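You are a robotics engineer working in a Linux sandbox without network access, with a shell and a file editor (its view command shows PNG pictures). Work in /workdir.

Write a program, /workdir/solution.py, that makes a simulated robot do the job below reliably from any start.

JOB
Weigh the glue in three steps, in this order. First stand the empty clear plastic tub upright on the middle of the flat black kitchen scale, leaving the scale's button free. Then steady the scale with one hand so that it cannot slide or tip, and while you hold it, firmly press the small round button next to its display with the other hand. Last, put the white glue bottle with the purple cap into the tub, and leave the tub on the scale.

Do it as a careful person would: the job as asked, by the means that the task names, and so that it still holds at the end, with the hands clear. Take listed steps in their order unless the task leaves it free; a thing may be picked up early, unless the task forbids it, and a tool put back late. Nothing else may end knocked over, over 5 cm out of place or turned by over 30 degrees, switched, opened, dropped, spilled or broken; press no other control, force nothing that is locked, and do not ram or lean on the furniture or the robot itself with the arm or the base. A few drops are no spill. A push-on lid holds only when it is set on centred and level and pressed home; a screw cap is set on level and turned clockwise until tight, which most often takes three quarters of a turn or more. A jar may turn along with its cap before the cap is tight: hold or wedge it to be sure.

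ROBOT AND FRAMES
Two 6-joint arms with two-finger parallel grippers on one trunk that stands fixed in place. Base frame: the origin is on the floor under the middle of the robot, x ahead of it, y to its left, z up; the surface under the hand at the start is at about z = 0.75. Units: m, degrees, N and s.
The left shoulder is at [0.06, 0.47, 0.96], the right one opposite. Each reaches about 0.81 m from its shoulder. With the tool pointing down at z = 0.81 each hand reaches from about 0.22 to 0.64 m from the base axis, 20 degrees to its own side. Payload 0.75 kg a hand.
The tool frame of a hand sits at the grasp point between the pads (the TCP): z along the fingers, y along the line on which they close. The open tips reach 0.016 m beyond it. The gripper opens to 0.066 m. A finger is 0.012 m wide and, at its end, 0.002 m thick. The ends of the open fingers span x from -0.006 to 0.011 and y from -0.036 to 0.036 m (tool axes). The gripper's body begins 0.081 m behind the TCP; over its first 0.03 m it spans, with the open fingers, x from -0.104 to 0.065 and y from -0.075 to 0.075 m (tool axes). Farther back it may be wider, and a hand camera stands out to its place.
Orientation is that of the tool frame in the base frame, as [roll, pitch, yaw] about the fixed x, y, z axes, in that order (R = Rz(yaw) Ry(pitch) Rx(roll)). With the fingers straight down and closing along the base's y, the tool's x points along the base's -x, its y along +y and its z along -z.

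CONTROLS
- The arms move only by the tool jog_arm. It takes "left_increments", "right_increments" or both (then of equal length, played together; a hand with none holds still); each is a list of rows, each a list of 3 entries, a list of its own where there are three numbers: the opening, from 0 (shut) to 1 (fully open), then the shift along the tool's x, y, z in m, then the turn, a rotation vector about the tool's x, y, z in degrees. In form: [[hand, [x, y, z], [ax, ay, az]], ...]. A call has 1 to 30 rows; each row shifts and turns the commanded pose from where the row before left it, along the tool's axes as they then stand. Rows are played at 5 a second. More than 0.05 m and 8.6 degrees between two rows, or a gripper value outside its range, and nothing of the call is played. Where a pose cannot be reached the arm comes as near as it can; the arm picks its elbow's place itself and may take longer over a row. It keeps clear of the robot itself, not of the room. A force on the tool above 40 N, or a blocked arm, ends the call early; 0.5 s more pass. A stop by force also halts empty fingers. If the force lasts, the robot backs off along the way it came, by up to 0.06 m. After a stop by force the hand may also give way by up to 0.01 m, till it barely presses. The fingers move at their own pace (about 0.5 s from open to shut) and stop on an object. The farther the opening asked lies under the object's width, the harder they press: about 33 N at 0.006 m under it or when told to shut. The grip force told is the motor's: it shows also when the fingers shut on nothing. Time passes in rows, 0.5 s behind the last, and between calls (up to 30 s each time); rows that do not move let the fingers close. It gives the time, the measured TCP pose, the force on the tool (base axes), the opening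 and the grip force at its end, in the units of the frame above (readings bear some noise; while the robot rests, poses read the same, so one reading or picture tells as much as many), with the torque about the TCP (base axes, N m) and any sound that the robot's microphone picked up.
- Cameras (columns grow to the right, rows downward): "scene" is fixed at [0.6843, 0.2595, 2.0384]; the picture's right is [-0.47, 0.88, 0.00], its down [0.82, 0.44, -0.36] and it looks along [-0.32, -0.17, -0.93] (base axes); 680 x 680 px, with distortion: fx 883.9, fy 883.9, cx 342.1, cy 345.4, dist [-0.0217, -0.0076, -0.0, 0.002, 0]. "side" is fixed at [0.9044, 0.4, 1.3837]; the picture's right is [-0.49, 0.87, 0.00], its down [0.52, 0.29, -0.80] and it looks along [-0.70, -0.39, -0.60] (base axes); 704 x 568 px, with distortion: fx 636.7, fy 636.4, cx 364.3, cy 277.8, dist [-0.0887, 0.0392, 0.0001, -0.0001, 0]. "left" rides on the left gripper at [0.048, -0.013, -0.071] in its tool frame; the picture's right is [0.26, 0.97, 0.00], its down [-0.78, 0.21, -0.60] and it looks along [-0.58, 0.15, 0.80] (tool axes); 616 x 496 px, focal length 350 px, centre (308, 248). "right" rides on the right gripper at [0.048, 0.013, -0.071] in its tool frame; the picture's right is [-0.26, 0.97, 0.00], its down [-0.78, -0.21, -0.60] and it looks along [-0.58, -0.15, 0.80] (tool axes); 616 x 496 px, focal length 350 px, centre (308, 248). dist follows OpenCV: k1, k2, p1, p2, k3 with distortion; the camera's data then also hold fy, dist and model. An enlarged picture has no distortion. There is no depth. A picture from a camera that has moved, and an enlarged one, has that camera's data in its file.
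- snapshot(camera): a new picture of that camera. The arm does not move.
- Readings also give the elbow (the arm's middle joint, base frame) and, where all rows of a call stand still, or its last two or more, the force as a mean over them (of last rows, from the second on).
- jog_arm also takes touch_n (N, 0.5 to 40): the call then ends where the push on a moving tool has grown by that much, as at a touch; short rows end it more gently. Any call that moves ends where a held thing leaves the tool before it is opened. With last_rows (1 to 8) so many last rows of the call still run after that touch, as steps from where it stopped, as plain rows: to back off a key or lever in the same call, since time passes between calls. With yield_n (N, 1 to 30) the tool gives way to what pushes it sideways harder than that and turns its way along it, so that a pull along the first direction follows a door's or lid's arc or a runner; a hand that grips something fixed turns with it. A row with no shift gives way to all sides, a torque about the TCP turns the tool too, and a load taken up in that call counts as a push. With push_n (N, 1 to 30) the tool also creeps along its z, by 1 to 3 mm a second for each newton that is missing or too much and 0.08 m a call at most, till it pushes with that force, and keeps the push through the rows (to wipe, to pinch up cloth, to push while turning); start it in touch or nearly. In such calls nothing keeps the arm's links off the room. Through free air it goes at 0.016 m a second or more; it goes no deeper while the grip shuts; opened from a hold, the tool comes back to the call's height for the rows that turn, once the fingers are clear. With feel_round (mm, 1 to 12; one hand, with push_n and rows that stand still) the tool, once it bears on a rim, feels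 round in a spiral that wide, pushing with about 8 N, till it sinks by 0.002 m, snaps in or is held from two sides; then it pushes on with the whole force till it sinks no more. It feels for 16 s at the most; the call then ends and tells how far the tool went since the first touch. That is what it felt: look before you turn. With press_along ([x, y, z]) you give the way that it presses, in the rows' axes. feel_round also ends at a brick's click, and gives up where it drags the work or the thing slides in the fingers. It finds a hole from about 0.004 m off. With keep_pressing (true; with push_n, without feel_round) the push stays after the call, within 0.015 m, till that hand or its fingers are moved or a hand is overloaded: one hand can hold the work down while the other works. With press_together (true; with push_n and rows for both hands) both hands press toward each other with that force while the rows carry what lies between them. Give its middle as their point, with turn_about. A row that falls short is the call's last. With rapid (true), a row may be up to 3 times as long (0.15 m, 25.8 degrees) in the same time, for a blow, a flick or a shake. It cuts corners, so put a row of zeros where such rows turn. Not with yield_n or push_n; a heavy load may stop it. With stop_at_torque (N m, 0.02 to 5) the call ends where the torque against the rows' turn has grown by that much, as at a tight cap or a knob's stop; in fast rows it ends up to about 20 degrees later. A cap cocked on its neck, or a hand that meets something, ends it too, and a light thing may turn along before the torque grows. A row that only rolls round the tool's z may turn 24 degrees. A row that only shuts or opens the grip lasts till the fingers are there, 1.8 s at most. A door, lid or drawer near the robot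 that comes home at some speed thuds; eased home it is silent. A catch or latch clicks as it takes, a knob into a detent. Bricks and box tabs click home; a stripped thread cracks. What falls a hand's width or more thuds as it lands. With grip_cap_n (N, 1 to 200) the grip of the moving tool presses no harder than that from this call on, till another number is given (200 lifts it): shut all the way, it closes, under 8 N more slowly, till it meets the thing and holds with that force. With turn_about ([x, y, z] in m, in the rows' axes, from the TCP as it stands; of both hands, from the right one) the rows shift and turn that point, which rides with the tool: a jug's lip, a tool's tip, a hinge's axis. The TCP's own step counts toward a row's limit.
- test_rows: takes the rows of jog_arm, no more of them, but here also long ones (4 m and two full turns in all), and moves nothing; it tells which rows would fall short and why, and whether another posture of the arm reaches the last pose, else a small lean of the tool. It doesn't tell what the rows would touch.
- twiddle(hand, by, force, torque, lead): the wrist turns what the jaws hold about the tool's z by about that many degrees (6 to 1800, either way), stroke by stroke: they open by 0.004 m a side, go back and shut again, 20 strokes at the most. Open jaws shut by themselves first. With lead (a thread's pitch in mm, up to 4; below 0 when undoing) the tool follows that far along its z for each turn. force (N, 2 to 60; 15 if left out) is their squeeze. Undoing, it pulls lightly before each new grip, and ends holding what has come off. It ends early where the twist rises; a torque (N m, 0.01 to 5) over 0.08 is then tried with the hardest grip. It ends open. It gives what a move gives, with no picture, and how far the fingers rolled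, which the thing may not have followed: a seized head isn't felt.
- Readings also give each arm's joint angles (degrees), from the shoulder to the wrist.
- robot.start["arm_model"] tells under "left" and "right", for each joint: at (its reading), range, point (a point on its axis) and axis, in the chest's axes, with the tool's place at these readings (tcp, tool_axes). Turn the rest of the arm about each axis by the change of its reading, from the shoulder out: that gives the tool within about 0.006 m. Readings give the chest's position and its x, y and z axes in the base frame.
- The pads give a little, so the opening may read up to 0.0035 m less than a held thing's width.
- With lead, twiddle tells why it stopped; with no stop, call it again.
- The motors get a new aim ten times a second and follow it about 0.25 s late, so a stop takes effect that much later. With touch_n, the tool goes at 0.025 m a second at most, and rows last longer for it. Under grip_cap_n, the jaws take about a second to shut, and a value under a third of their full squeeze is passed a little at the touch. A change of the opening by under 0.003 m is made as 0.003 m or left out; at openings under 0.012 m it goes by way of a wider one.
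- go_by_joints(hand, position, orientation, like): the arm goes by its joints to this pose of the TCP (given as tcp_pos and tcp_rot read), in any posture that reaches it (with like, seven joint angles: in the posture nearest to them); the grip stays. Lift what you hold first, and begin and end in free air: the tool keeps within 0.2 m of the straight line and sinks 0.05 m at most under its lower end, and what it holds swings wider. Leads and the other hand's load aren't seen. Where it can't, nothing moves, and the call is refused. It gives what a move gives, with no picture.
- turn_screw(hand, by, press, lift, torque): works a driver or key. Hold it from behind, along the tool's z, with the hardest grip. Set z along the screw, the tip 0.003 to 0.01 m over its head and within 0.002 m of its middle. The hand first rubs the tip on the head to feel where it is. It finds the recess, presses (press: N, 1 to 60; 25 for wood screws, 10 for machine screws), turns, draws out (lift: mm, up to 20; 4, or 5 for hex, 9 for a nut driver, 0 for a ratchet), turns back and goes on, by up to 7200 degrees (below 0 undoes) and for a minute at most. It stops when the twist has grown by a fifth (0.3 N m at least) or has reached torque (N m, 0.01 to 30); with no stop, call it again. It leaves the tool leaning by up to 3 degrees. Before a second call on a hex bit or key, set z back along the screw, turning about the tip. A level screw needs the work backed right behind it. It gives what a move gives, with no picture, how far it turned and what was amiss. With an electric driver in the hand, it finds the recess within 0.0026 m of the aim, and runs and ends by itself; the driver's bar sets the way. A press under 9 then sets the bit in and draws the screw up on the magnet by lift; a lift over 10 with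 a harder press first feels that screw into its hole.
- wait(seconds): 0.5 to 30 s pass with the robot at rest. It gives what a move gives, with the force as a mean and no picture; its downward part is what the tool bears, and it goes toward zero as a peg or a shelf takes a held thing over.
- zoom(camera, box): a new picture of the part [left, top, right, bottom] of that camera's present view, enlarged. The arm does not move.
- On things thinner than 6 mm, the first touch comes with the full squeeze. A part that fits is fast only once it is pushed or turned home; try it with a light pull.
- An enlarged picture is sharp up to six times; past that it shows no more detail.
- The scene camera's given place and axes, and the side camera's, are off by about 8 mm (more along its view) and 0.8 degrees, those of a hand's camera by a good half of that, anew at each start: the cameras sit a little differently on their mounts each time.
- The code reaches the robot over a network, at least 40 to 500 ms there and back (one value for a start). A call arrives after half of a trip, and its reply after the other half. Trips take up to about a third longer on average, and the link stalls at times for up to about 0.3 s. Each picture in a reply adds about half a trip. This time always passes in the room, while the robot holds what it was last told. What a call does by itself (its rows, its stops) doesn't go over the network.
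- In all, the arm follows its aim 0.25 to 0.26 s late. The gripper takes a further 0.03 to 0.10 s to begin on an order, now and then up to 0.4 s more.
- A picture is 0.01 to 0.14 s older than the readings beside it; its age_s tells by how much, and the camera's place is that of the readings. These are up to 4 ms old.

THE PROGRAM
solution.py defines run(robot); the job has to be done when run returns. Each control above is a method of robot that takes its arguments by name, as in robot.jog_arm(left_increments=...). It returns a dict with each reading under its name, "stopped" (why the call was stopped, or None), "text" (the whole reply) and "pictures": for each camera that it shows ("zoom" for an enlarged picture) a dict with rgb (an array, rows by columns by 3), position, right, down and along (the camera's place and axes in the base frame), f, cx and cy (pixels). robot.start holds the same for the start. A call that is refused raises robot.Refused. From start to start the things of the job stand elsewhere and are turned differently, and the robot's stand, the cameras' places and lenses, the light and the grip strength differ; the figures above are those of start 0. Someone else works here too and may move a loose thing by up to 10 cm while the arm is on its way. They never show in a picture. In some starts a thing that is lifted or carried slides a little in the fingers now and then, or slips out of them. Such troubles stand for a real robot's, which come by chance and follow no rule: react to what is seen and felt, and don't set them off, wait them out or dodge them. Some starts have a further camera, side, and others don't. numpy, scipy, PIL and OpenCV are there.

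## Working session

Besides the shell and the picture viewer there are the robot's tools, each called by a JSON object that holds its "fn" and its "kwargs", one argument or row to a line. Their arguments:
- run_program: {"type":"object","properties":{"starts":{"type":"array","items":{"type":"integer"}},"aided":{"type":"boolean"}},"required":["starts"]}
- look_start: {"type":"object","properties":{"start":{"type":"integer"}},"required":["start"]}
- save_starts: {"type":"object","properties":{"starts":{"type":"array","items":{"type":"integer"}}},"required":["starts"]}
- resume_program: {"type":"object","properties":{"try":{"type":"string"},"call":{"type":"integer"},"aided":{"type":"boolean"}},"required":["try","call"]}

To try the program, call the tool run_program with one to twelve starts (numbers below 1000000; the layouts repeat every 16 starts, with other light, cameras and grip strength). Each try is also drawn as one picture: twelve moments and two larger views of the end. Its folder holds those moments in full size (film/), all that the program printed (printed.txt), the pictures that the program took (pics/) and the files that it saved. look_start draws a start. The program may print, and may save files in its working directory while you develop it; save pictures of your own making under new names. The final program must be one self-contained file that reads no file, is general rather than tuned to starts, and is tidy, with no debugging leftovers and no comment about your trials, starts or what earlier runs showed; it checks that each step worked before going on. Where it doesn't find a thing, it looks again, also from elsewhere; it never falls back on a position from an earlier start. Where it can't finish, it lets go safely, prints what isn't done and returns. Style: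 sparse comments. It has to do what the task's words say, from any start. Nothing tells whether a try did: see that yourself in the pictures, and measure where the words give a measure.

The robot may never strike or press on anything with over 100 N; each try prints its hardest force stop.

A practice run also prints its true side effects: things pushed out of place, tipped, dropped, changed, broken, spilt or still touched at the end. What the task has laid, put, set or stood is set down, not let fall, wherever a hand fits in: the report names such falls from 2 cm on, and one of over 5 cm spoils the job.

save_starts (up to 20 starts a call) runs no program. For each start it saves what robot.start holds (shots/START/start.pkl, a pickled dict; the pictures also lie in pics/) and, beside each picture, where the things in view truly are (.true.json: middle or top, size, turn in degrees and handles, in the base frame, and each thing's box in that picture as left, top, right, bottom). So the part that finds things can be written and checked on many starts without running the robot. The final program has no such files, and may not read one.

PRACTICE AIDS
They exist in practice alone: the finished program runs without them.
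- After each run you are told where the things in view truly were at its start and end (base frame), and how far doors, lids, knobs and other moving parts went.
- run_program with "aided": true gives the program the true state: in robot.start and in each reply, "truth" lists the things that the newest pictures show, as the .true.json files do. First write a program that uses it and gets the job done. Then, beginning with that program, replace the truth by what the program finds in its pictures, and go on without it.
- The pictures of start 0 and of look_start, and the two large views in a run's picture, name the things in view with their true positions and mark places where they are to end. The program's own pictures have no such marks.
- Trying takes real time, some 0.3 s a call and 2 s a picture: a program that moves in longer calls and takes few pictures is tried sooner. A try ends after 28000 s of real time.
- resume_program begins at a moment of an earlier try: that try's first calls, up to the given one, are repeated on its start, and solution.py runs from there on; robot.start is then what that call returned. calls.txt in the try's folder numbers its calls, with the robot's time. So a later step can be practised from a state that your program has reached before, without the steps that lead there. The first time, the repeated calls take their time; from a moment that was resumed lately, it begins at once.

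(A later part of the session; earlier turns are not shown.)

View /workdir/m0.png

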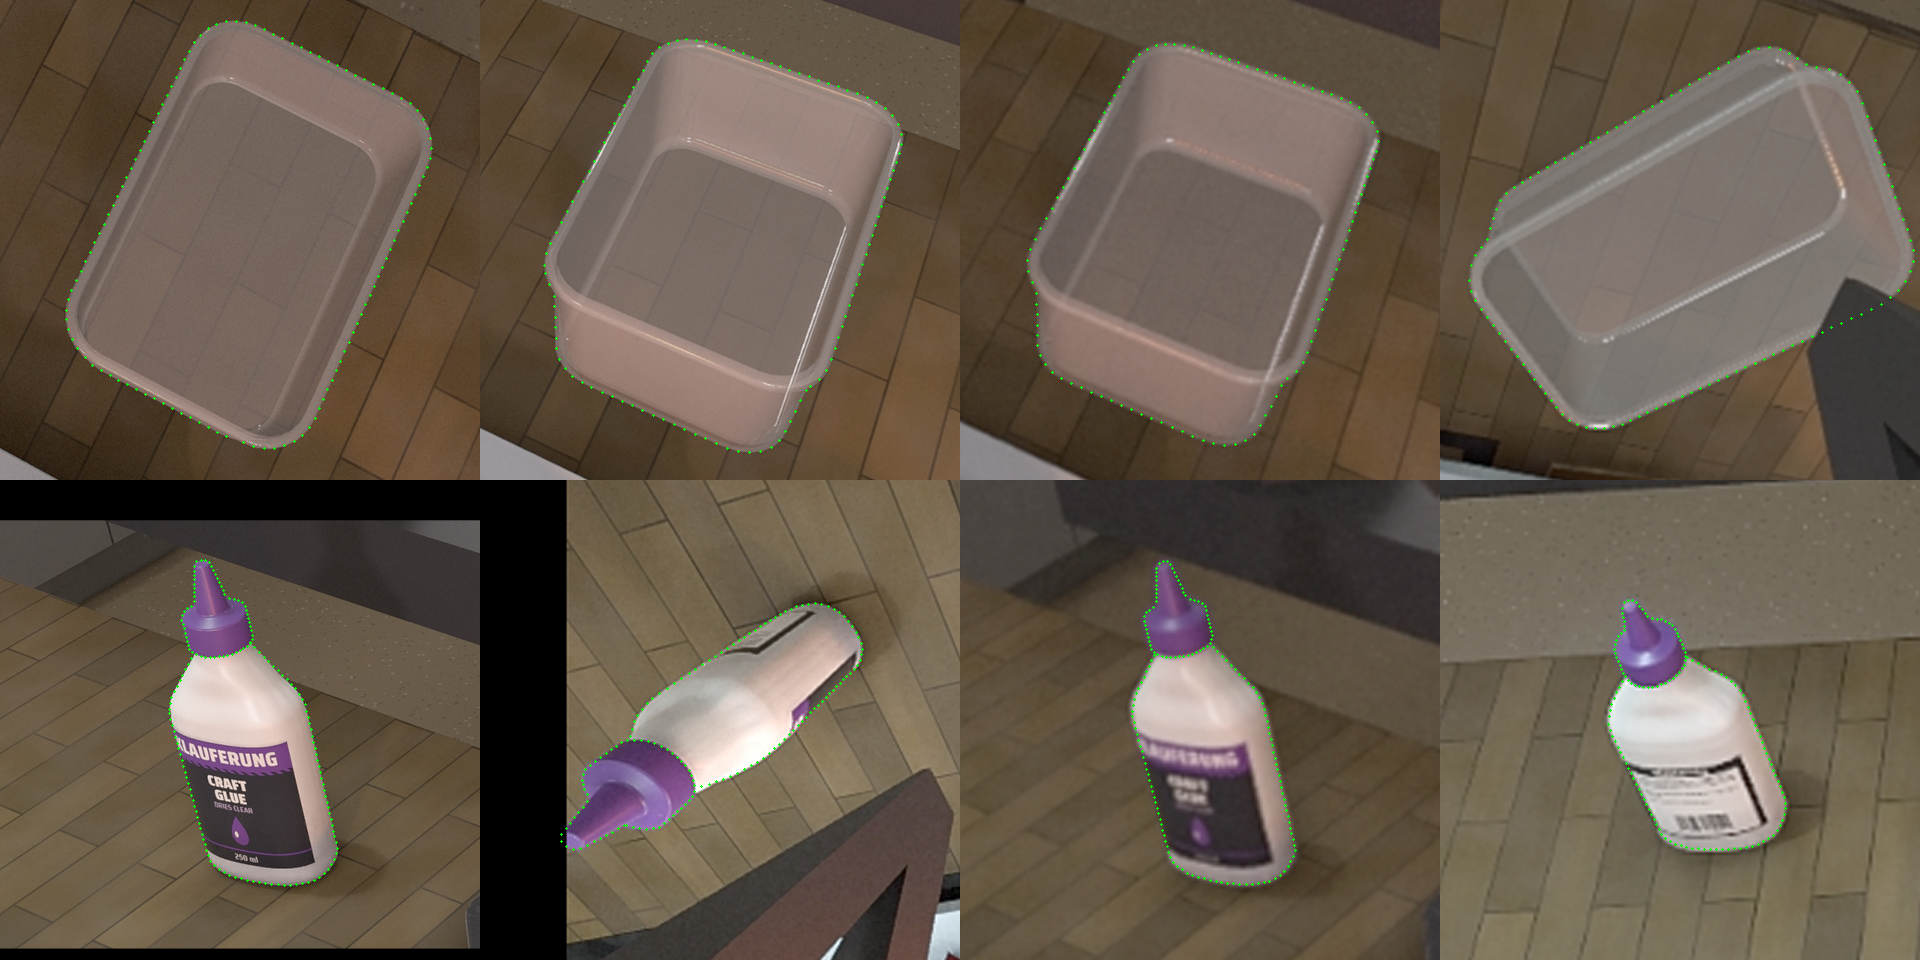

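```bash
cd /workdir && ls && cat src/a_base.py src/b_view.py
```

```text
core0.py
exp1.py
fing.pkl
geo.py
ld.py
lib.py
m0.png
m1.png
m2.png
mont.py
pics
runs
shape.pkl
shots
solution.py
src
start0
t1.py
t2.py
t3.py
t4.py
t5.py
t_fing.py
t_fing2.py
"""Weigh the glue: tub onto the scale, hold the scale and press its button, glue bottle into the tub."""
import cv2
import numpy as np
from scipy import fft
from scipy.spatial.transform import Rotation

UP = np.array([0.0, 0.0, 1.0])
TABLE = 0.75
SIDE = {"left": 1, "right": -1}


def unit(v):
    v = np.asarray(v, float)
    return v / np.maximum(np.linalg.norm(v, axis=-1, keepdims=True), 1e-12)


def wrap(angle, period=360.0):
    return (angle + period / 2) % period - period / 2


def heading(degrees):
    return np.array([np.cos(np.radians(degrees)), np.sin(np.radians(degrees)), 0.0])


def azimuth(v):
    return np.degrees(np.arctan2(v[1], v[0]))


def turn(rotvec):
    return Rotation.from_rotvec(rotvec, degrees=True).as_matrix()


def rotvec(matrix):
    return Rotation.from_matrix(matrix).as_rotvec(degrees=True)


class Pose:
    def __init__(self, p=(0.0, 0.0, 0.0), R=None):
        self.p = np.array(p, float)
        self.R = np.eye(3) if R is None else np.array(R, float)

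    def __matmul__(self, other):
        return Pose(self.at(other.p), self.R @ other.R)

    def at(self, points):
        return np.asarray(points, float) @ self.R.T + self.p

    def inv(self):
        return Pose(-self.R.T @ self.p, self.R.T)

    def moved(self, shift):
        return Pose(self.p + shift, self.R)

    def turned(self, rv, about):
        Q = turn(rv)
        return Pose(about + Q @ (self.p - about), Q @ self.R)

    @property
    def yaw(self):
        return azimuth(self.R[:, 0])

    @property
    def lean(self):
        return np.degrees(np.arccos(np.clip(self.R[2, 2], -1, 1)))


def standing(x, y, z, yaw):
    return Pose([x, y, z], turn(UP * yaw))


# ---------------------------------------------------------------- pictures

def sample(image, uv):
    flat = np.asarray(uv, np.float32).reshape(-1, 2)
    padded = np.pad(flat, ((0, -len(flat) % 512), (0, 0))).reshape(-1, 512, 2)
    values = cv2.remap(image, padded, None, cv2.INTER_LINEAR, borderMode=cv2.BORDER_REPLICATE)
    return values.reshape(-1, *image.shape[2:])[:len(flat)].reshape(*uv.shape[:-1], *image.shape[2:])


class View:
    def __init__(self, picture):
        self.rgb = picture["rgb"]
        axes = np.array([picture["right"], picture["down"], picture["along"]], float).T
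        self.pose = Pose(picture["position"], Rotation.from_matrix(axes).as_matrix())
        self.f = np.array([picture["f"], picture.get("fy") or picture["f"]])
        self.centre = np.array([picture["cx"], picture["cy"]]) - 0.5
        self.dist = picture.get("dist")
        self.pivot, self.play = self.pose.p, 0.01
        self.smooth = cv2.GaussianBlur(self.rgb.astype(np.float32), (0, 0), 0.8)
        self.clear = np.pad(np.ones(np.array(self.rgb.shape[:2]) - 4, np.float32), 2)

    def project(self, points):
        c = (np.asarray(points, float) - self.pose.p) @ self.pose.R
        x, y = (np.clip(c[..., k] / np.maximum(c[..., 2], 1e-3), -40, 40) for k in (0, 1))
        if self.dist is not None:
            k1, k2, p1, p2, k3 = self.dist
            r2 = np.minimum(x * x + y * y, 1.0)
            gain = 1 + r2 * (k1 + r2 * (k2 + r2 * k3))
            x, y = (x * gain + 2 * p1 * x * y + p2 * (r2 + 2 * x * x),
                    y * gain + p1 * (r2 + 2 * y * y) + 2 * p2 * x * y)
        return np.stack([x, y], -1) * self.f + self.centre

    def on_plane(self, uv, z):
        n = (np.asarray(uv, float) - self.centre) / self.f
        if self.dist is not None:
            n = cv2.undistortPoints(n.reshape(1, 1, 2), np.eye(3), np.array(self.dist, float)).ravel()
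        ray = self.pose.R @ np.r_[n, 1.0]
        return self.pose.p + ray * (z - self.pose.p[2]) / min(ray[2], -1e-3)

    def sees(self, uv):
        return sample(self.clear, uv) > 0.99

    def hide(self, points, margin):
        mask = np.zeros(self.clear.shape, np.uint8)
        hull = cv2.convexHull(np.round(self.project(points)).astype(np.int32))
        cv2.fillConvexPoly(mask, hull, 1)
        cv2.polylines(mask, [hull], True, 1, 2 * margin + 1)
        self.clear[mask > 0] = 0


# An edge is a row: point (3), tangent (3), colour weights (3). The weights give the contrast of
# the tangent's left side against its right, seen in the picture; all zero means any contrast.
LIGHT, BLUE, GREY, PURPLE, ANY = (0.33, 0.33, 0.33), (-0.3, 0, 1.0), (-1.3, 0, 1.3), (0, -1.0, 1.0), (0, 0, 0)


def line(a, b, count, colour):
    a, b = np.array(a, float), np.array(b, float)
    t = (np.arange(count)[:, None] + 0.5) / count
    return np.hstack([a + t * (b - a), np.tile(np.r_[unit(b - a), colour], (count, 1))])


def loop(corners, spacing, colour, eye=None):
    """Edges round a closed polygon, evenly spaced (as seen from the eye, if given)."""
    sides = np.roll(corners, -1, axis=0) - corners
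    lengths = np.linalg.norm(sides if eye is None else np.cross(sides, unit(corners - eye)), axis=1)
    way = np.r_[0, np.cumsum(lengths)]
    stops = np.arange(spacing / 2, way[-1], spacing)
    k = np.searchsorted(way, stops) - 1
    points = corners[k] + sides[k] * ((stops - way[k]) / lengths[k])[:, None]
    return np.hstack([points, unit(sides[k]), np.tile(colour, (len(k), 1))])


def rounded(length, width, radius, z, centre=(0, 0), steps=8):
    points = []
    for quarter, (sx, sy) in enumerate([(1, 1), (-1, 1), (-1, -1), (1, -1)]):
        middle = np.array([centre[0] + sx * (length / 2 - radius), centre[1] + sy * (width / 2 - radius), z])
        points += [middle + radius * heading(a) for a in 90 * (quarter + np.linspace(0, 1, steps))]
    return np.array(points)


def oval(length, width, z, power=2.0):
    c = np.array([heading(a)[:2] for a in range(0, 360, 10)])
    return np.c_[np.sign(c) * abs(c) ** (2 / power) * [length / 2, width / 2], np.full(len(c), z)]


def silhouette(view, pose, solid, spacing, colour, behind=()):
    """Edges along a convex solid's outline, less those that lie over the solids in `behind`."""
    def hull(points):
        uv = view.project(pose.at(points)).astype(np.float32)
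        order = cv2.convexHull(uv, clockwise=True, returnPoints=False).ravel()
        return order, uv[order]

    edges = loop(solid[hull(solid)[0]], spacing, colour, pose.inv().at(view.pose.p))
    for other in behind:
        shape = hull(other)[1]
        outward = unit(np.roll(shape, -1, axis=0) - shape)[:, ::-1] * [-1, 1]
        offsets = view.project(pose.at(edges[:, :3]))[:, None] - shape
        edges = edges[(offsets * outward).sum(2).max(1) > 0]
    return edges


def trace(view, pose, edges):
    uv = view.project(pose.at(edges[:, :3]))
    tangent = unit(view.project(pose.at(edges[:, :3] + 1e-4 * edges[:, 3:6])) - uv)
    return uv, tangent[:, ::-1] * [1, -1]


def probe(view, uv, normal, colour, reach):
    """Offset along the normal, and strength, of the likeliest image edge near each point."""
    steps = np.arange(-np.ceil(reach) - 2, np.ceil(reach) + 2.1, 0.5)
    spots = uv[:, None] + steps[None, :, None] * normal[:, None]
    along = normal[:, None, ::-1] * [1, -1]
    profile = sum(sample(view.smooth, spots + k * along) for k in (-2, 0, 2)) / 3
    change = (profile[:, 6:] - profile[:, :-6]) / (profile.mean(1, keepdims=True) + 6)
    contrast = np.where(colour.any(1)[:, None], np.einsum("nsc,nc->ns", change, colour),
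                        np.linalg.norm(change, axis=2) * 0.6)
    contrast = np.maximum(contrast, 0) * view.sees(spots)[:, 3:-3]
    left, middle, right = contrast[:, :-2], contrast[:, 1:-1], contrast[:, 2:]
    steps = steps[4:-4]
    merit = (middle >= left) * (middle > right) * middle / (middle + 0.25) * np.exp(-0.5 * (steps / reach) ** 2)
    pick = np.arange(len(uv)), merit.argmax(1)
    bend = np.minimum(left + right - 2 * middle, -1e-6)[pick]
    offset = steps[pick[1]] + np.clip(0.25 * (left - right)[pick] / bend, -0.5, 0.5)
    return offset, middle[pick] * (merit[pick] > 0)


def align(view, model, place, spread, reaches):
    """Fit the pose place(x) to the picture's edges; x has a normal prior with this spread.

    Returns x, the share of the visible edges that were found, and the share that was visible."""
    spread = np.array(spread, float)
    x = np.zeros(len(spread))
    for reach in (*reaches, 0):
        pose = place(x * spread)
        edges = model(view, pose)
        uv, normal = trace(view, pose, edges)
        seen = view.sees(uv)
        if seen.sum() < 12:
            return x * spread, 0.0, 0.0
        edges, uv, normal = edges[seen], uv[seen], normal[seen]
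        offset, strength = probe(view, uv, normal, edges[:, 6:], reach or 2 * reaches[-1])
        trust = np.clip((strength - 0.04) / 0.1, 0, 1)
        if not reach:
            return x * spread, float(np.mean(trust * np.exp(-(offset / reaches[-1]) ** 2))), float(seen.mean())
        moved = [view.project(place((x + step) * spread).at(edges[:, :3])) for step in 1e-3 * np.eye(len(x))]
        slope = np.einsum("knc,nc->nk", np.array(moved) - uv, normal) / 1e-3
        step = np.zeros(len(x))
        for width in (1.0, 0.6, 0.35, 0.35):
            weight = trust / (1 + ((offset - slope @ step) / (width * reach)) ** 2) ** 2 / (0.6 * reach) ** 2
            weighted = slope.T * weight
            step = np.linalg.solve(weighted @ slope + np.eye(len(x)), weighted @ offset - x)
        x = x + step


def overhead_matches(view, z, edges, period, middle, span, count):
    """Best places (x, y, yaw) for flat edges in the picture, rectified onto the plane at height z."""
    cell = 0.002
    xs, ys = (middle[k] + np.arange(-span[k] - 0.15, span[k] + 0.15, cell) for k in (0, 1))
    uv = view.project(np.dstack([*np.meshgrid(xs, ys), np.full((len(ys), len(xs)), z)]))
    flat = np.log(cv2.GaussianBlur(sample(view.smooth, uv), (0, 0), 0.8) + 6)
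    seen = cv2.erode(view.sees(uv).astype(np.uint8), np.ones((5, 5)))
    size = [fft.next_fast_len(n) for n in seen.shape]
    layers = []
    for colour in np.unique(edges[:, 6:], axis=0):
        gy, gx = np.gradient(flat @ colour.astype(np.float32))
        slope = np.dstack([gx, gy]) * (seen / np.sqrt(gx * gx + gy * gy + 0.05 ** 2))[..., None]
        slope = cv2.GaussianBlur(slope.astype(np.float32), (0, 0), 1.0)
        layers.append((fft.fft2(slope[..., 0] + 1j * slope[..., 1], size), edges[(edges[:, 6:] == colour).all(1)]))
    best, best_yaw = np.full(seen.shape, -np.inf), np.zeros(seen.shape)
    for yaw in np.arange(0, period, 4.0):
        spin, total = np.exp(1j * np.radians(yaw)), 0
        for spectrum, part in layers:
            at = (part[:, 0] + 1j * part[:, 1]) * spin / cell
            stencil = np.zeros(size, np.complex64)
            np.add.at(stencil, (np.round(at.imag).astype(int), np.round(at.real).astype(int)),
                      1j * spin * (part[:, 3] + 1j * part[:, 4]))
            total = total + spectrum * np.conj(fft.fft2(stencil))
        score = fft.ifft2(total).real[:len(ys), :len(xs)]
        best_yaw[score > best] = yaw
        best = np.maximum(best, score)
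    best[abs(ys - middle[1]) > span[1]] = -np.inf
    best[:, abs(xs - middle[0]) > span[0]] = -np.inf
    found = []
    for _ in range(count):
        row, column = np.unravel_index(best.argmax(), best.shape)
        if best[row, column] > 0:
            found.append(standing(xs[column], ys[row], 0, best_yaw[row, column]))
        best[max(row - 6, 0):row + 7, max(column - 6, 0):column + 7] = -np.inf
    return found
```

```bash
cd /workdir && cat src/c_things.py src/d_camera.py src/e_arm.py
```

```text
# ---------------------------------------------------------------- the things (origin: middle of the foot)

SCALE_TOP = 0.018
PAN = np.array([0.0, 0.018, SCALE_TOP])
BUTTON = np.array([0.055, -0.086, SCALE_TOP + 0.003])
SCALE_RIM = rounded(0.169, 0.22, 0.018, SCALE_TOP)
SCALE_MARKS = np.vstack([
    loop(rounded(0.060, 0.0243, 0.0001, SCALE_TOP, (0, -0.0868), 2), 0.002, LIGHT),
    line(BUTTON + [0.0038, 0.0045, 0], BUTTON + [-0.0038, 0.0045, 0], 4, LIGHT),
    line(BUTTON + [-0.001, 0.002, 0], BUTTON + [-0.001, -0.0045, 0], 3, LIGHT),
    line(BUTTON + [0.001, -0.0045, 0], BUTTON + [0.001, 0.002, 0], 3, LIGHT)])
SCALE_EDGES = loop(SCALE_RIM, 0.006, GREY)

TUB_HEIGHT = 0.07
TUB_RIM = rounded(0.19, 0.13, 0.028, TUB_HEIGHT - 0.002)
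TUB_LIP = np.vstack([TUB_RIM, TUB_RIM - [0, 0, 0.002]])
TUB_WALL = np.vstack([rounded(0.183, 0.123, 0.025, 0.066), rounded(0.172, 0.112, 0.024, 0.004)])

BOTTLE_BODY = np.vstack([oval(0.060, 0.036, 0.0, 2.6), oval(0.066, 0.042, 0.006, 2.6),
                         oval(0.066, 0.042, 0.102, 2.6), oval(0.060, 0.039, 0.111, 2.4), oval(0.027, 0.027, 0.134)])
COLLAR = np.vstack([oval(0.030, 0.030, 0.134), oval(0.030, 0.030, 0.150)])
NOZZLE = np.vstack([oval(0.015, 0.015, 0.151), oval(0.007, 0.007, 0.175)])
CAP = np.array([0.0, 0.0, 0.146])


def scale_edges(view, pose):
    eye = pose.inv().at(view.pose.p)
    far = np.einsum("nc,nc->n", np.cross(SCALE_EDGES[:, 3:6], UP), eye - SCALE_EDGES[:, :3]) < 0
    return np.vstack([SCALE_MARKS, SCALE_EDGES[far]])


def tub_edges(view, pose):
    return np.vstack([silhouette(view, pose, TUB_LIP, 0.005, BLUE, [TUB_WALL]),
                      silhouette(view, pose, TUB_WALL, 0.005, BLUE, [TUB_LIP])])


def bottle_edges(view, pose):
    return np.vstack([silhouette(view, pose, BOTTLE_BODY, 0.003, ANY, [COLLAR, NOZZLE]),
                      silhouette(view, pose, COLLAR, 0.002, PURPLE, [NOZZLE]),
                      silhouette(view, pose, NOZZLE, 0.002, PURPLE, [COLLAR])])


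def cap_spots(view):
    r, g, b = np.moveaxis(np.log(view.smooth + 6), 2, 0)
    mask = ((b - g > 0.28) & (b - r > -0.12) & (r - g > 0.1) & (view.clear > 0)).astype(np.uint8)
    _, _, stats, centres = cv2.connectedComponentsWithStats(cv2.morphologyEx(mask, cv2.MORPH_OPEN, np.ones((3, 3))))
    return sorted(zip(stats[1:, cv2.CC_STAT_AREA], centres[1:]), key=lambda spot: -spot[0])


def scale_guesses(view, near, span):
    edges = np.vstack([SCALE_MARKS, SCALE_EDGES])
    return [g.moved(UP * near[2]) for g in overhead_matches(view, near[2] + SCALE_TOP, edges, 360, near, span, 3)]


def tub_guesses(view, near, span):
    edges = loop(TUB_RIM, 0.004, BLUE)
    return [g.moved(UP * near[2]) for g in overhead_matches(view, near[2] + TUB_HEIGHT, edges, 180, near, span, 4)]


def bottle_guesses(view, near, span):
    guesses = []
    for area, uv in cap_spots(view):
        cap = view.on_plane(uv, near[2] + CAP[2])
        size = np.sqrt(area) * np.linalg.norm(cap - view.pose.p) / view.f[0]
        if 0.015 < size < 0.05 and (abs(cap - near)[:2] < span).all():
            guesses += [standing(cap[0], cap[1], near[2], yaw) for yaw in range(0, 180, 30)]
    return guesses[:18]


class Thing:
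    def __init__(self, name, edges, guesses, height, period):
        self.name, self.edges, self.guesses, self.period = name, edges, guesses, period
        self.middle = UP * height / 2

    def fit(self, view, guess, slack=0.012, tip=0.01, rise=0.008):
        """Refine a guess that may be off by `slack` sideways, `rise` in height and `tip` degrees of lean."""
        middle = guess.at(self.middle)

        def place(x):
            return guess.turned(x[3:6], middle).moved(x[:3]).turned([x[6], x[7], 0], view.pivot)

        pixels = view.f[0] / np.linalg.norm(middle - view.pose.p)
        reaches = np.clip(pixels * np.geomspace(slack, 0.0006, 8), 1.5, 40)
        x, found, seen = align(view, self.edges, place, [slack, slack, rise, tip, tip, 12, view.play, view.play], reaches)
        return Sighting(place(x), found, seen)

    def search(self, view, near, span):
        return max((self.fit(view, guess) for guess in self.guesses(view, near, span)),
                   key=lambda s: s.merit, default=Sighting(Pose(), 0.0, 0.0))


class Sighting:
    def __init__(self, pose, found, seen):
        self.pose, self.found, self.seen = pose, found, seen
        self.merit = found * min(seen / 0.5, 1.0) ** 0.5


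SCALE = Thing("scale", scale_edges, scale_guesses, SCALE_TOP, 360)
TUB = Thing("tub", tub_edges, tub_guesses, TUB_HEIGHT, 180)
BOTTLE = Thing("glue bottle", bottle_edges, bottle_guesses, 0.175, 180)


# ---------------------------------------------------------------- hand cameras

FULL = 0.066
TIP = np.array([0.0034, 0.0, 0.016])


def nominal_mount(hand):
    s = SIDE[hand]
    axes = np.array([[0.256 * s, 0.9667, 0], [-0.7757, 0.2057 * s, -0.5967], [-0.5768, 0.1528 * s, 0.8025]])
    return Pose([0.048, -0.0127 * s, -0.0703], Rotation.from_matrix(axes.T).as_matrix())


def finger_edges(opening):
    near, far = np.array([0.0085, 0.0004, 0.0162]), np.array([-0.0016, -0.0003, 0.0162])
    edges = np.vstack([line(near, near + 0.035 * np.array([0.202, 0.434, -1]), 24, ANY),
                       line(far, far + 0.05 * np.array([-0.351, 0.096, -1]), 24, ANY),
                       line([near[0], far[1], far[2]], far, 8, ANY)])
    edges[:, 1] += opening / 2
    return np.vstack([edges, edges * [1, -1, 1, 1, -1, 1, 1, 1, 1]])


def hide_fingers(view, tool, opening):
    blade = [[0.0085, 0, 0.0165], [-0.0016, 0, 0.0165], [0.020, 0.005, -0.04], [0.020, 0.026, -0.04],
             [-0.0215, 0.005, -0.04], [-0.0215, 0.026, -0.04]]
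    root = [[x, y, z] for x in (-0.02, 0.022) for y in (0.003, 0.04) for z in (-0.034, -0.05)]
    for part in (blade, root):
        for s in (1, -1):
            view.hide(tool.at((np.array(part) + [0, opening / 2, 0]) * [1, s, 1]), 4)


def calibrate_mount(hand, shots):
    """The camera's true place on the gripper, from the open fingers' outline in (picture, opening) pairs."""
    nominal = nominal_mount(hand)
    across = np.arange(-0.01, 0.0101, 0.0005)
    shifts = np.stack(np.meshgrid(across, across, np.arange(-0.022, 0.0221, 0.002)), -1).reshape(-1, 3) @ nominal.R.T
    views, score = [], 0
    for picture, opening in shots:
        view, edges = View(picture), finger_edges(opening)[::2]
        view.pose = nominal
        gy, gx = np.gradient(np.log(view.smooth + 6), axis=(0, 1))
        xx, yy, xy = (cv2.GaussianBlur(g.sum(2), (0, 0), 1.2) for g in (gx * gx, gy * gy, gx * gy))
        grain = np.dstack([xx - yy, 2 * xy]) / (xx + yy + 0.03 ** 2)[..., None]
        nx, ny = trace(view, Pose(), edges)[1].T
        uv = view.project(edges[None, :, :3] - shifts[:, None])
        score = score + (sample(grain, uv) * np.c_[nx * nx - ny * ny, 2 * nx * ny]).sum(2).mean(1)
        views.append((view, finger_edges(opening)))
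    start = Pose(-shifts[score.argmax()])

    def place(x):
        return start.turned(x[3:], nominal.p).moved(x[:3])

    fits = [align(view, lambda *_: edges, place, [0.003] * 3 + [0.4] * 3, (5, 3, 2, 1.5, 1.5)) for view, edges in views]
    weights = np.array([found for _, found, _ in fits]) ** 4 + 1e-9
    return place(np.average([x for x, _, _ in fits], 0, weights)).inv() @ nominal, max(found for _, found, _ in fits)


def hand_view(hand, picture, mount, opening):
    view = View(picture)
    view.tool = view.pose @ nominal_mount(hand).inv()
    view.pose = view.tool @ mount
    view.pivot, view.play = view.tool.p, 2.5
    hide_fingers(view, view.tool, opening)
    return view


# ---------------------------------------------------------------- arm geometry

SHOULDER = {hand: np.array([0.06, 0.47 * s, 0.96]) for hand, s in SIDE.items()}
UPPER_ARM, FOREARM, WRIST = 0.306, 0.300, 0.200
DOWN = np.diag([-1.0, 1.0, -1.0])


def hand_axes(facing, forward=0.0, leftward=0.0):
    """Tool axes with the camera facing this azimuth and the fingers leaning forward and to its left."""
    return turn(UP * facing) @ turn([leftward, -forward, 0]) @ DOWN


def hand_angles(R):
    top = -R[:, 2]
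    swing = unit(np.cross(UP, top)) * np.degrees(np.arccos(np.clip(top[2], -1, 1)))
    facing = azimuth((turn(swing).T @ R @ DOWN)[:, 0])
    lean = turn(-UP * facing) @ swing
    return np.array([facing, -lean[1], lean[0]])


def posture(hand, tool):
    """Elbow, wrist and strain of the arm at this tool pose; a strain over 1 is out of reach."""
    wrist = tool.at([0, 0, -WRIST])
    span = wrist - SHOULDER[hand]
    length, out = np.linalg.norm(span), unit(span)
    across = unit(np.cross(UP, out))
    along = min((UPPER_ARM ** 2 - FOREARM ** 2 + length ** 2) / (2 * length), UPPER_ARM)
    elbow = SHOULDER[hand] + along * out + np.sqrt(UPPER_ARM ** 2 - along ** 2) * np.cross(out, across)
    fore, fingers = unit(wrist - elbow), tool.R[:, 2]
    hinge = unit(np.cross(fore, fingers))
    bend = np.degrees(np.arccos(np.clip(fore @ fingers, -1, 1)))
    roll = np.degrees(np.arccos(np.clip(hinge @ across, -1, 1)))
    spin = np.degrees(np.arccos(np.clip(hinge @ tool.R[:, 1], -1, 1)))
    strain = max((length - 0.49) / 0.102, (0.26 - length) / 0.08, (bend - 95) / 24, (40 - bend) / 24,
                 (roll - 60) / 70, (spin - 90) / 72, 0)
    return elbow, wrist, strain


def glide(hand, a, b, step, swing, pivot=(0, 0, 0)):
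    """Poses from a to b; the tool point `pivot` goes straight and the wrist never spins through its limit."""
    def angles(tool):
        values, arm = hand_angles(tool.R), azimuth(tool.at([0, 0, -WRIST]) - SHOULDER[hand])
        return np.r_[arm + wrap(values[0] - arm), values[1:]]

    first, last, start, end = angles(a), angles(b), a.at(pivot), b.at(pivot)
    angle = np.linalg.norm(last - first)
    way = np.linalg.norm(end - start) + np.radians(angle) * np.linalg.norm(pivot)
    count = int(np.ceil(max(way / step, angle / swing, 1)))
    poses = []
    for t in np.arange(1, count + 1) / count:
        R = hand_axes(*(first + t * (last - first)))
        poses.append(Pose(start + t * (end - start) - R @ pivot, R))
    return poses


class Block:
    def __init__(self, low, high, pose=Pose()):
        self.pose, self.half = pose @ Pose(np.add(low, high) / 2), abs(np.subtract(high, low)) / 2

    def gap(self, points):
        beyond = abs((points - self.pose.p) @ self.pose.R) - self.half
        return (np.linalg.norm(np.maximum(beyond, 0), axis=-1) + np.minimum(beyond.max(-1), 0)).min()

    def skin(self, spacing):
        ticks = [np.linspace(-h, h, int(np.ceil(2 * h / spacing)) + 1) for h in self.half]
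        grid = np.stack(np.meshgrid(*ticks), -1).reshape(-1, 3)
        return self.pose.at(grid[(abs(grid) > self.half - 1e-9).any(1)])

    def placed(self, pose):
        return Block(-self.half, self.half, pose @ self.pose)


def gap(points, blocks):
    return min((block.gap(points) for block in blocks), default=1.0)


GRIPPER = [Block([-0.030, -0.075, -0.112], [0.034, 0.075, -0.081]),
           Block([-0.110, -0.026, -0.145], [-0.050, 0.026, -0.088]),
           Block([-0.060, -0.015, -0.135], [-0.020, 0.015, -0.100]),
           Block([0.034, -0.022, -0.095], [0.066, 0.022, -0.066]),
           Block([-0.032, -0.034, -0.225], [0.032, 0.034, -0.112])]
GRIPPER_SKIN = np.vstack([block.skin(0.016) for block in GRIPPER])
PLATFORM = Block([-0.3, -0.62, 0.76], [0.19, 0.62, 0.835])


def finger_blocks(opening):
    slices = [(0.016, -0.002, -0.008, 0.012, 0.008), (-0.002, -0.02, -0.014, 0.016, 0.016),
              (-0.02, -0.04, -0.021, 0.021, 0.025), (-0.04, -0.081, -0.027, 0.027, 0.036)]
    return [Block([back, s * opening / 2, low], [front, s * (opening / 2 + thick), high])
            for high, low, back, front, thick in slices for s in (1, -1)]


def hand_skin(opening):
    return np.vstack([GRIPPER_SKIN] + [block.skin(0.016) for block in finger_blocks(opening)[2:]])


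def hand_blocks(hand, tool, opening):
    elbow, wrist, _ = posture(hand, tool)
    blocks = [block.placed(tool) for block in GRIPPER + finger_blocks(opening)]
    for a, b in ((SHOULDER[hand] - 0.13 * UP, SHOULDER[hand]), (SHOULDER[hand], elbow), (elbow, wrist)):
        axes = Rotation.align_vectors([b - a], [UP])[0].as_matrix()
        blocks.append(Block([-0.04, -0.04, -0.03], [0.04, 0.04, np.linalg.norm(b - a) + 0.03], Pose(a, axes)))
    return blocks
```

```bash
cd /workdir && cat lib.py ld.py mont.py core0.py; ls runs runs/003_start0; cat t5.py | head -80
```

```text
import glob, pickle, time
for _f in sorted(glob.glob('/workdir/src/[a-z]_*.py')): exec(compile(open(_f).read(),_f,'exec'))
from ld import load
from mont import mont
NAMES={'scale':'kitchen scale','tub':'scrap tub','bottle':'glue bottle'}
def truepose(T,k):
    if isinstance(T,list): T={t['name']:t for t in T}
    t=T.get(NAMES[k])
    if t is None: return None
    return standing(*t['centre'][:2],t['foot_top_z'][0],t['yaw'])
def bgr(v,g=0.7): return np.clip(255*(v.rgb/255.)**g,0,255).astype(np.uint8)[...,::-1].copy()
def draw(im,v,pose,edges,c=(0,255,0),nrm=False):
    uv,n=trace(v,pose,edges)
    for q,m,s in zip(uv,n,v.sees(uv)):
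        if abs(q).max()>5000: continue
        cv2.circle(im,tuple(int(round(a*16)) for a in q),12,c if s else (255,0,0),-1,cv2.LINE_AA,4)
        if nrm: cv2.line(im,tuple(int(a) for a in q),tuple(int(a) for a in q+5*m),(0,0,255))
def picfile(path):
    import json
    p=json.load(open(path+'.json')); p['rgb']=cv2.imread(path+'.png')[...,::-1].copy(); return p
np.set_printoptions(suppress=True,linewidth=200)
import pickle, json, glob, numpy as np
def load(i):
    s=pickle.load(open(f'/workdir/shots/{i}/start.pkl','rb'))
    T={}
    for f in glob.glob(f'/workdir/shots/{i}/pics/*.true.json'):
        for t in json.load(open(f))['things']:
            T.setdefault(t['name'],t)
    return s,T
import sys, cv2, numpy as np
def mont(ims,out,cols=3,w=640,gain=1.0,labels=None):
    r=[]
    h=max(int(w*i.shape[0]/i.shape[1]) for i in ims)
    for k,i in enumerate(ims):
        hh=int(w*i.shape[0]/i.shape[1])
        j=cv2.resize(i,(w,hh),interpolation=cv2.INTER_AREA if w<i.shape[1] else cv2.INTER_CUBIC)
        if gain!=1: j=np.clip(255*(j/255.)**(1/gain),0,255).astype(np.uint8)
        j=np.vstack([j,np.zeros((h-hh,w,3),np.uint8)])
        if labels: cv2.putText(j,str(labels[k]),(4,16),0,0.5,(0,255,255),1)
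        r.append(j)
    while len(r)%cols: r.append(np.zeros_like(r[0]))
    cv2.imwrite(out,np.vstack([np.hstack(r[k:k+cols]) for k in range(0,len(r),cols)]))
if __name__=='__main__':
    out,cols,w,gain=sys.argv[1],int(sys.argv[2]),int(sys.argv[3]),float(sys.argv[4])
    fs=sys.argv[5:]
    mont([cv2.imread(f) for f in fs],out,cols,w,gain,['/'.join(f.split('/')[-3::2]) for f in fs])
import numpy as np, pickle
from scipy.spatial.transform import Rotation as Rot
UP=np.array([0,0,1.])
def unit(v): v=np.asarray(v,float); return v/np.linalg.norm(v)
def tool(az,tilt=0,taz=0):
    """camera looks toward azimuth az; fingers lean by tilt toward azimuth taz"""
    R=Rot.from_euler('xyz',[180,0,180+az],degrees=True).as_matrix()
    a=np.radians(taz)
    return Rot.from_rotvec(np.radians(tilt)*np.array([np.sin(a),-np.cos(a),0])).as_matrix()@R
class Bot:
    def __init__(s,robot):
        s.robot=robot; s.r=robot.start; s.grip={'left':1.,'right':1.}; s.log=[]
    def pose(s,h):
        return np.array(s.r[h+'_tcp_pos']),Rot.from_euler('xyz',s.r[h+'_tcp_rot'],degrees=True).as_matrix()
    def rows(s,h,p,R,step=0.04,turn=7):
        p0,R0=s.pose(h); rv=Rot.from_matrix(R0.T@R).as_rotvec()
        n=int(max(1,np.ceil(np.linalg.norm(p-p0)/step),np.ceil(np.degrees(np.linalg.norm(rv))/turn)))
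        out=[]
        for k in range(n):
            Rk=R0@Rot.from_rotvec(rv*k/n).as_matrix()
            out.append([s.grip[h],(Rk.T@(p-p0)/n).tolist(),np.degrees(rv/n).tolist()])
        return out
    def jog(s,h,rows,**kw):
        for k in range(0,len(rows),30):
            s.r=s.robot.jog_arm(**{h+'_increments':rows[k:k+30]},**kw)
            if s.r['stopped']: print('STOP',s.r['stopped']); break
        return s.r
    def move(s,h,p,R,step=0.04,**kw):
        s.jog(h,s.rows(h,np.array(p,float),R,step),**kw)
        q,Q=s.pose(h)
        print('move',h,np.round(p,3),'err mm',np.round((q-p)*1000,1),'deg',np.round(Rot.from_matrix(Q@R.T).as_rotvec(degrees=True),1),'F',s.r[h+'_contact_force'],[k+str(v) for k,v in s.r.items() if 'short' in k or 'sound' in k])
    def fingers(s,h,g,**kw):
        s.grip[h]=g; s.jog(h,[[g,[0,0,0],[0,0,0]]]*2,**kw)
    def snap(s,cam,tag=''):
        r=s.robot.snapshot(camera=cam)
        s.log.append(dict(tag=tag,cam=cam,pic=r['pictures'][cam],read={k:v for k,v in s.r.items() if k not in('pictures','truth','text')},truth=r.get('truth'),keys=list(r)))
        return r
    def save(s): pickle.dump(s.log,open('log.pkl','wb'))
runs:
002_start0
003_start0
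003_start1
003_start3
003_start8

runs/003_start0:
calls.txt
film
film.png
log.pkl
pics
printed.txt
solution.py
exec(open('lib.py').read())
from scipy.optimize import minimize
D={}
for n,k in pickle.load(open('shape.pkl','rb')):
    D[n]=[]
    for d,a,b in k:
        v=View.__new__(View); v.__dict__=d; v.pose=Pose(*v.pose); v.smooth=cv2.GaussianBlur(v.rgb.astype(np.float32),(0,0),0.8); D[n].append([v,Pose(*a),Pose(*b)])
def settub(m):
    global TUB_RIM,TUB_LIP,TUB_WALL
    r,z0,z1,wt,wb,rb,zb,wf=m/1000
    TUB_LIP=np.vstack([rounded(.19,.13,r,z0),rounded(.19,.13,r,z1)])
    TUB_WALL=np.vstack([rounded(.19-2*wt,.13-2*wt,r-wt,z1),rounded(.19-2*wb,.13-2*wb,rb,zb),rounded(.19-2*wf,.13-2*wf,rb-(wf-wb),0)])
def setbot(m):
    global BOTTLE_BODY,COLLAR,NOZZLE
    a0,z0,z1,a2,b2,z2,dn,zn,dc,zc,d0,d1,pw=m/1000; pw*=100
    BOTTLE_BODY=np.vstack([oval(.066-a0,.042-a0,0,pw),oval(.066,.042,z0,pw),oval(.066,.042,z1,pw),oval(a2,b2,z2,pw),oval(dn,dn,zn)])
    COLLAR=np.vstack([oval(dc,dc,zn),oval(dc,dc,zc)]); NOZZLE=np.vstack([oval(d0,d0,zc),oval(d1,d1,.175)])
ims=[]
for n,th,setm,m in(('tub',TUB,settub,np.array([28,69,66,3.5,9,24,4,13.])),('bottle',BOTTLE,setbot,np.array([6,6,95,60,39,103,25,133,29.5,150,15,6,26.]))):
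    data=D[n][:32]
    for it in range(5):
        setm(m)
        for d in data: g=th.fit(d[0],d[1],0.003,0.5); d[1]=g.pose; d[3:]=[g.found]
        print(n,np.round(m,1),np.round(np.mean([d[3] for d in data]),3))
        def cost(mm):
            setm(mm); c=0
            for j,(v,P,_,_) in enumerate(data):
                e=th.edges(v,P); uv,nr=trace(v,P,e); ok=v.sees(uv); px=v.f[0]/np.linalg.norm(P.p-v.pose.p)/1000
                o,st=probe(v,uv[ok],nr[ok],e[ok,6:],max(3*px,2)); c+=np.mean(1-np.clip((st-.04)/.1,0,1)/(1+(o/max(px*.7,.6))**2))*(5 if j<2 else 1)
            return c
        c0=cost(m)
        for k in range(len(m)):
            for step in(2,-2,.7,-.7,.25,-.25):
                while True:
                    mm=m.copy(); mm[k]+=step; c=cost(mm)
                    if c<c0-1e-3: m,c0=mm,c
                    else: break
    setm(m); print(np.round(m,1))
    print('yaw err',np.round([wrap(d[1].yaw-d[2].yaw,180) for d in data]), 'dz',np.round([(d[1].p[2]-.75)*1000 for d in data]))
    for v,P,_,_ in data[:4]:
        im=bgr(v); c=v.project(P.at(th.middle)); r=0.125*v.f[0]/np.linalg.norm(P.at(th.middle)-v.pose.p); k=240/r
        im=cv2.warpAffine(im,np.array([[k,0,240-k*c[0]],[0,k,240-k*c[1]]]),(480,480),flags=cv2.INTER_CUBIC)
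        for q in (trace(v,P,th.edges(v,P))[0]-c)*k+240: cv2.circle(im,tuple(int(round(a)) for a in q),1,(0,255,0),-1)
        ims.append(im)
mont(ims,'m0.png',4,480)
```

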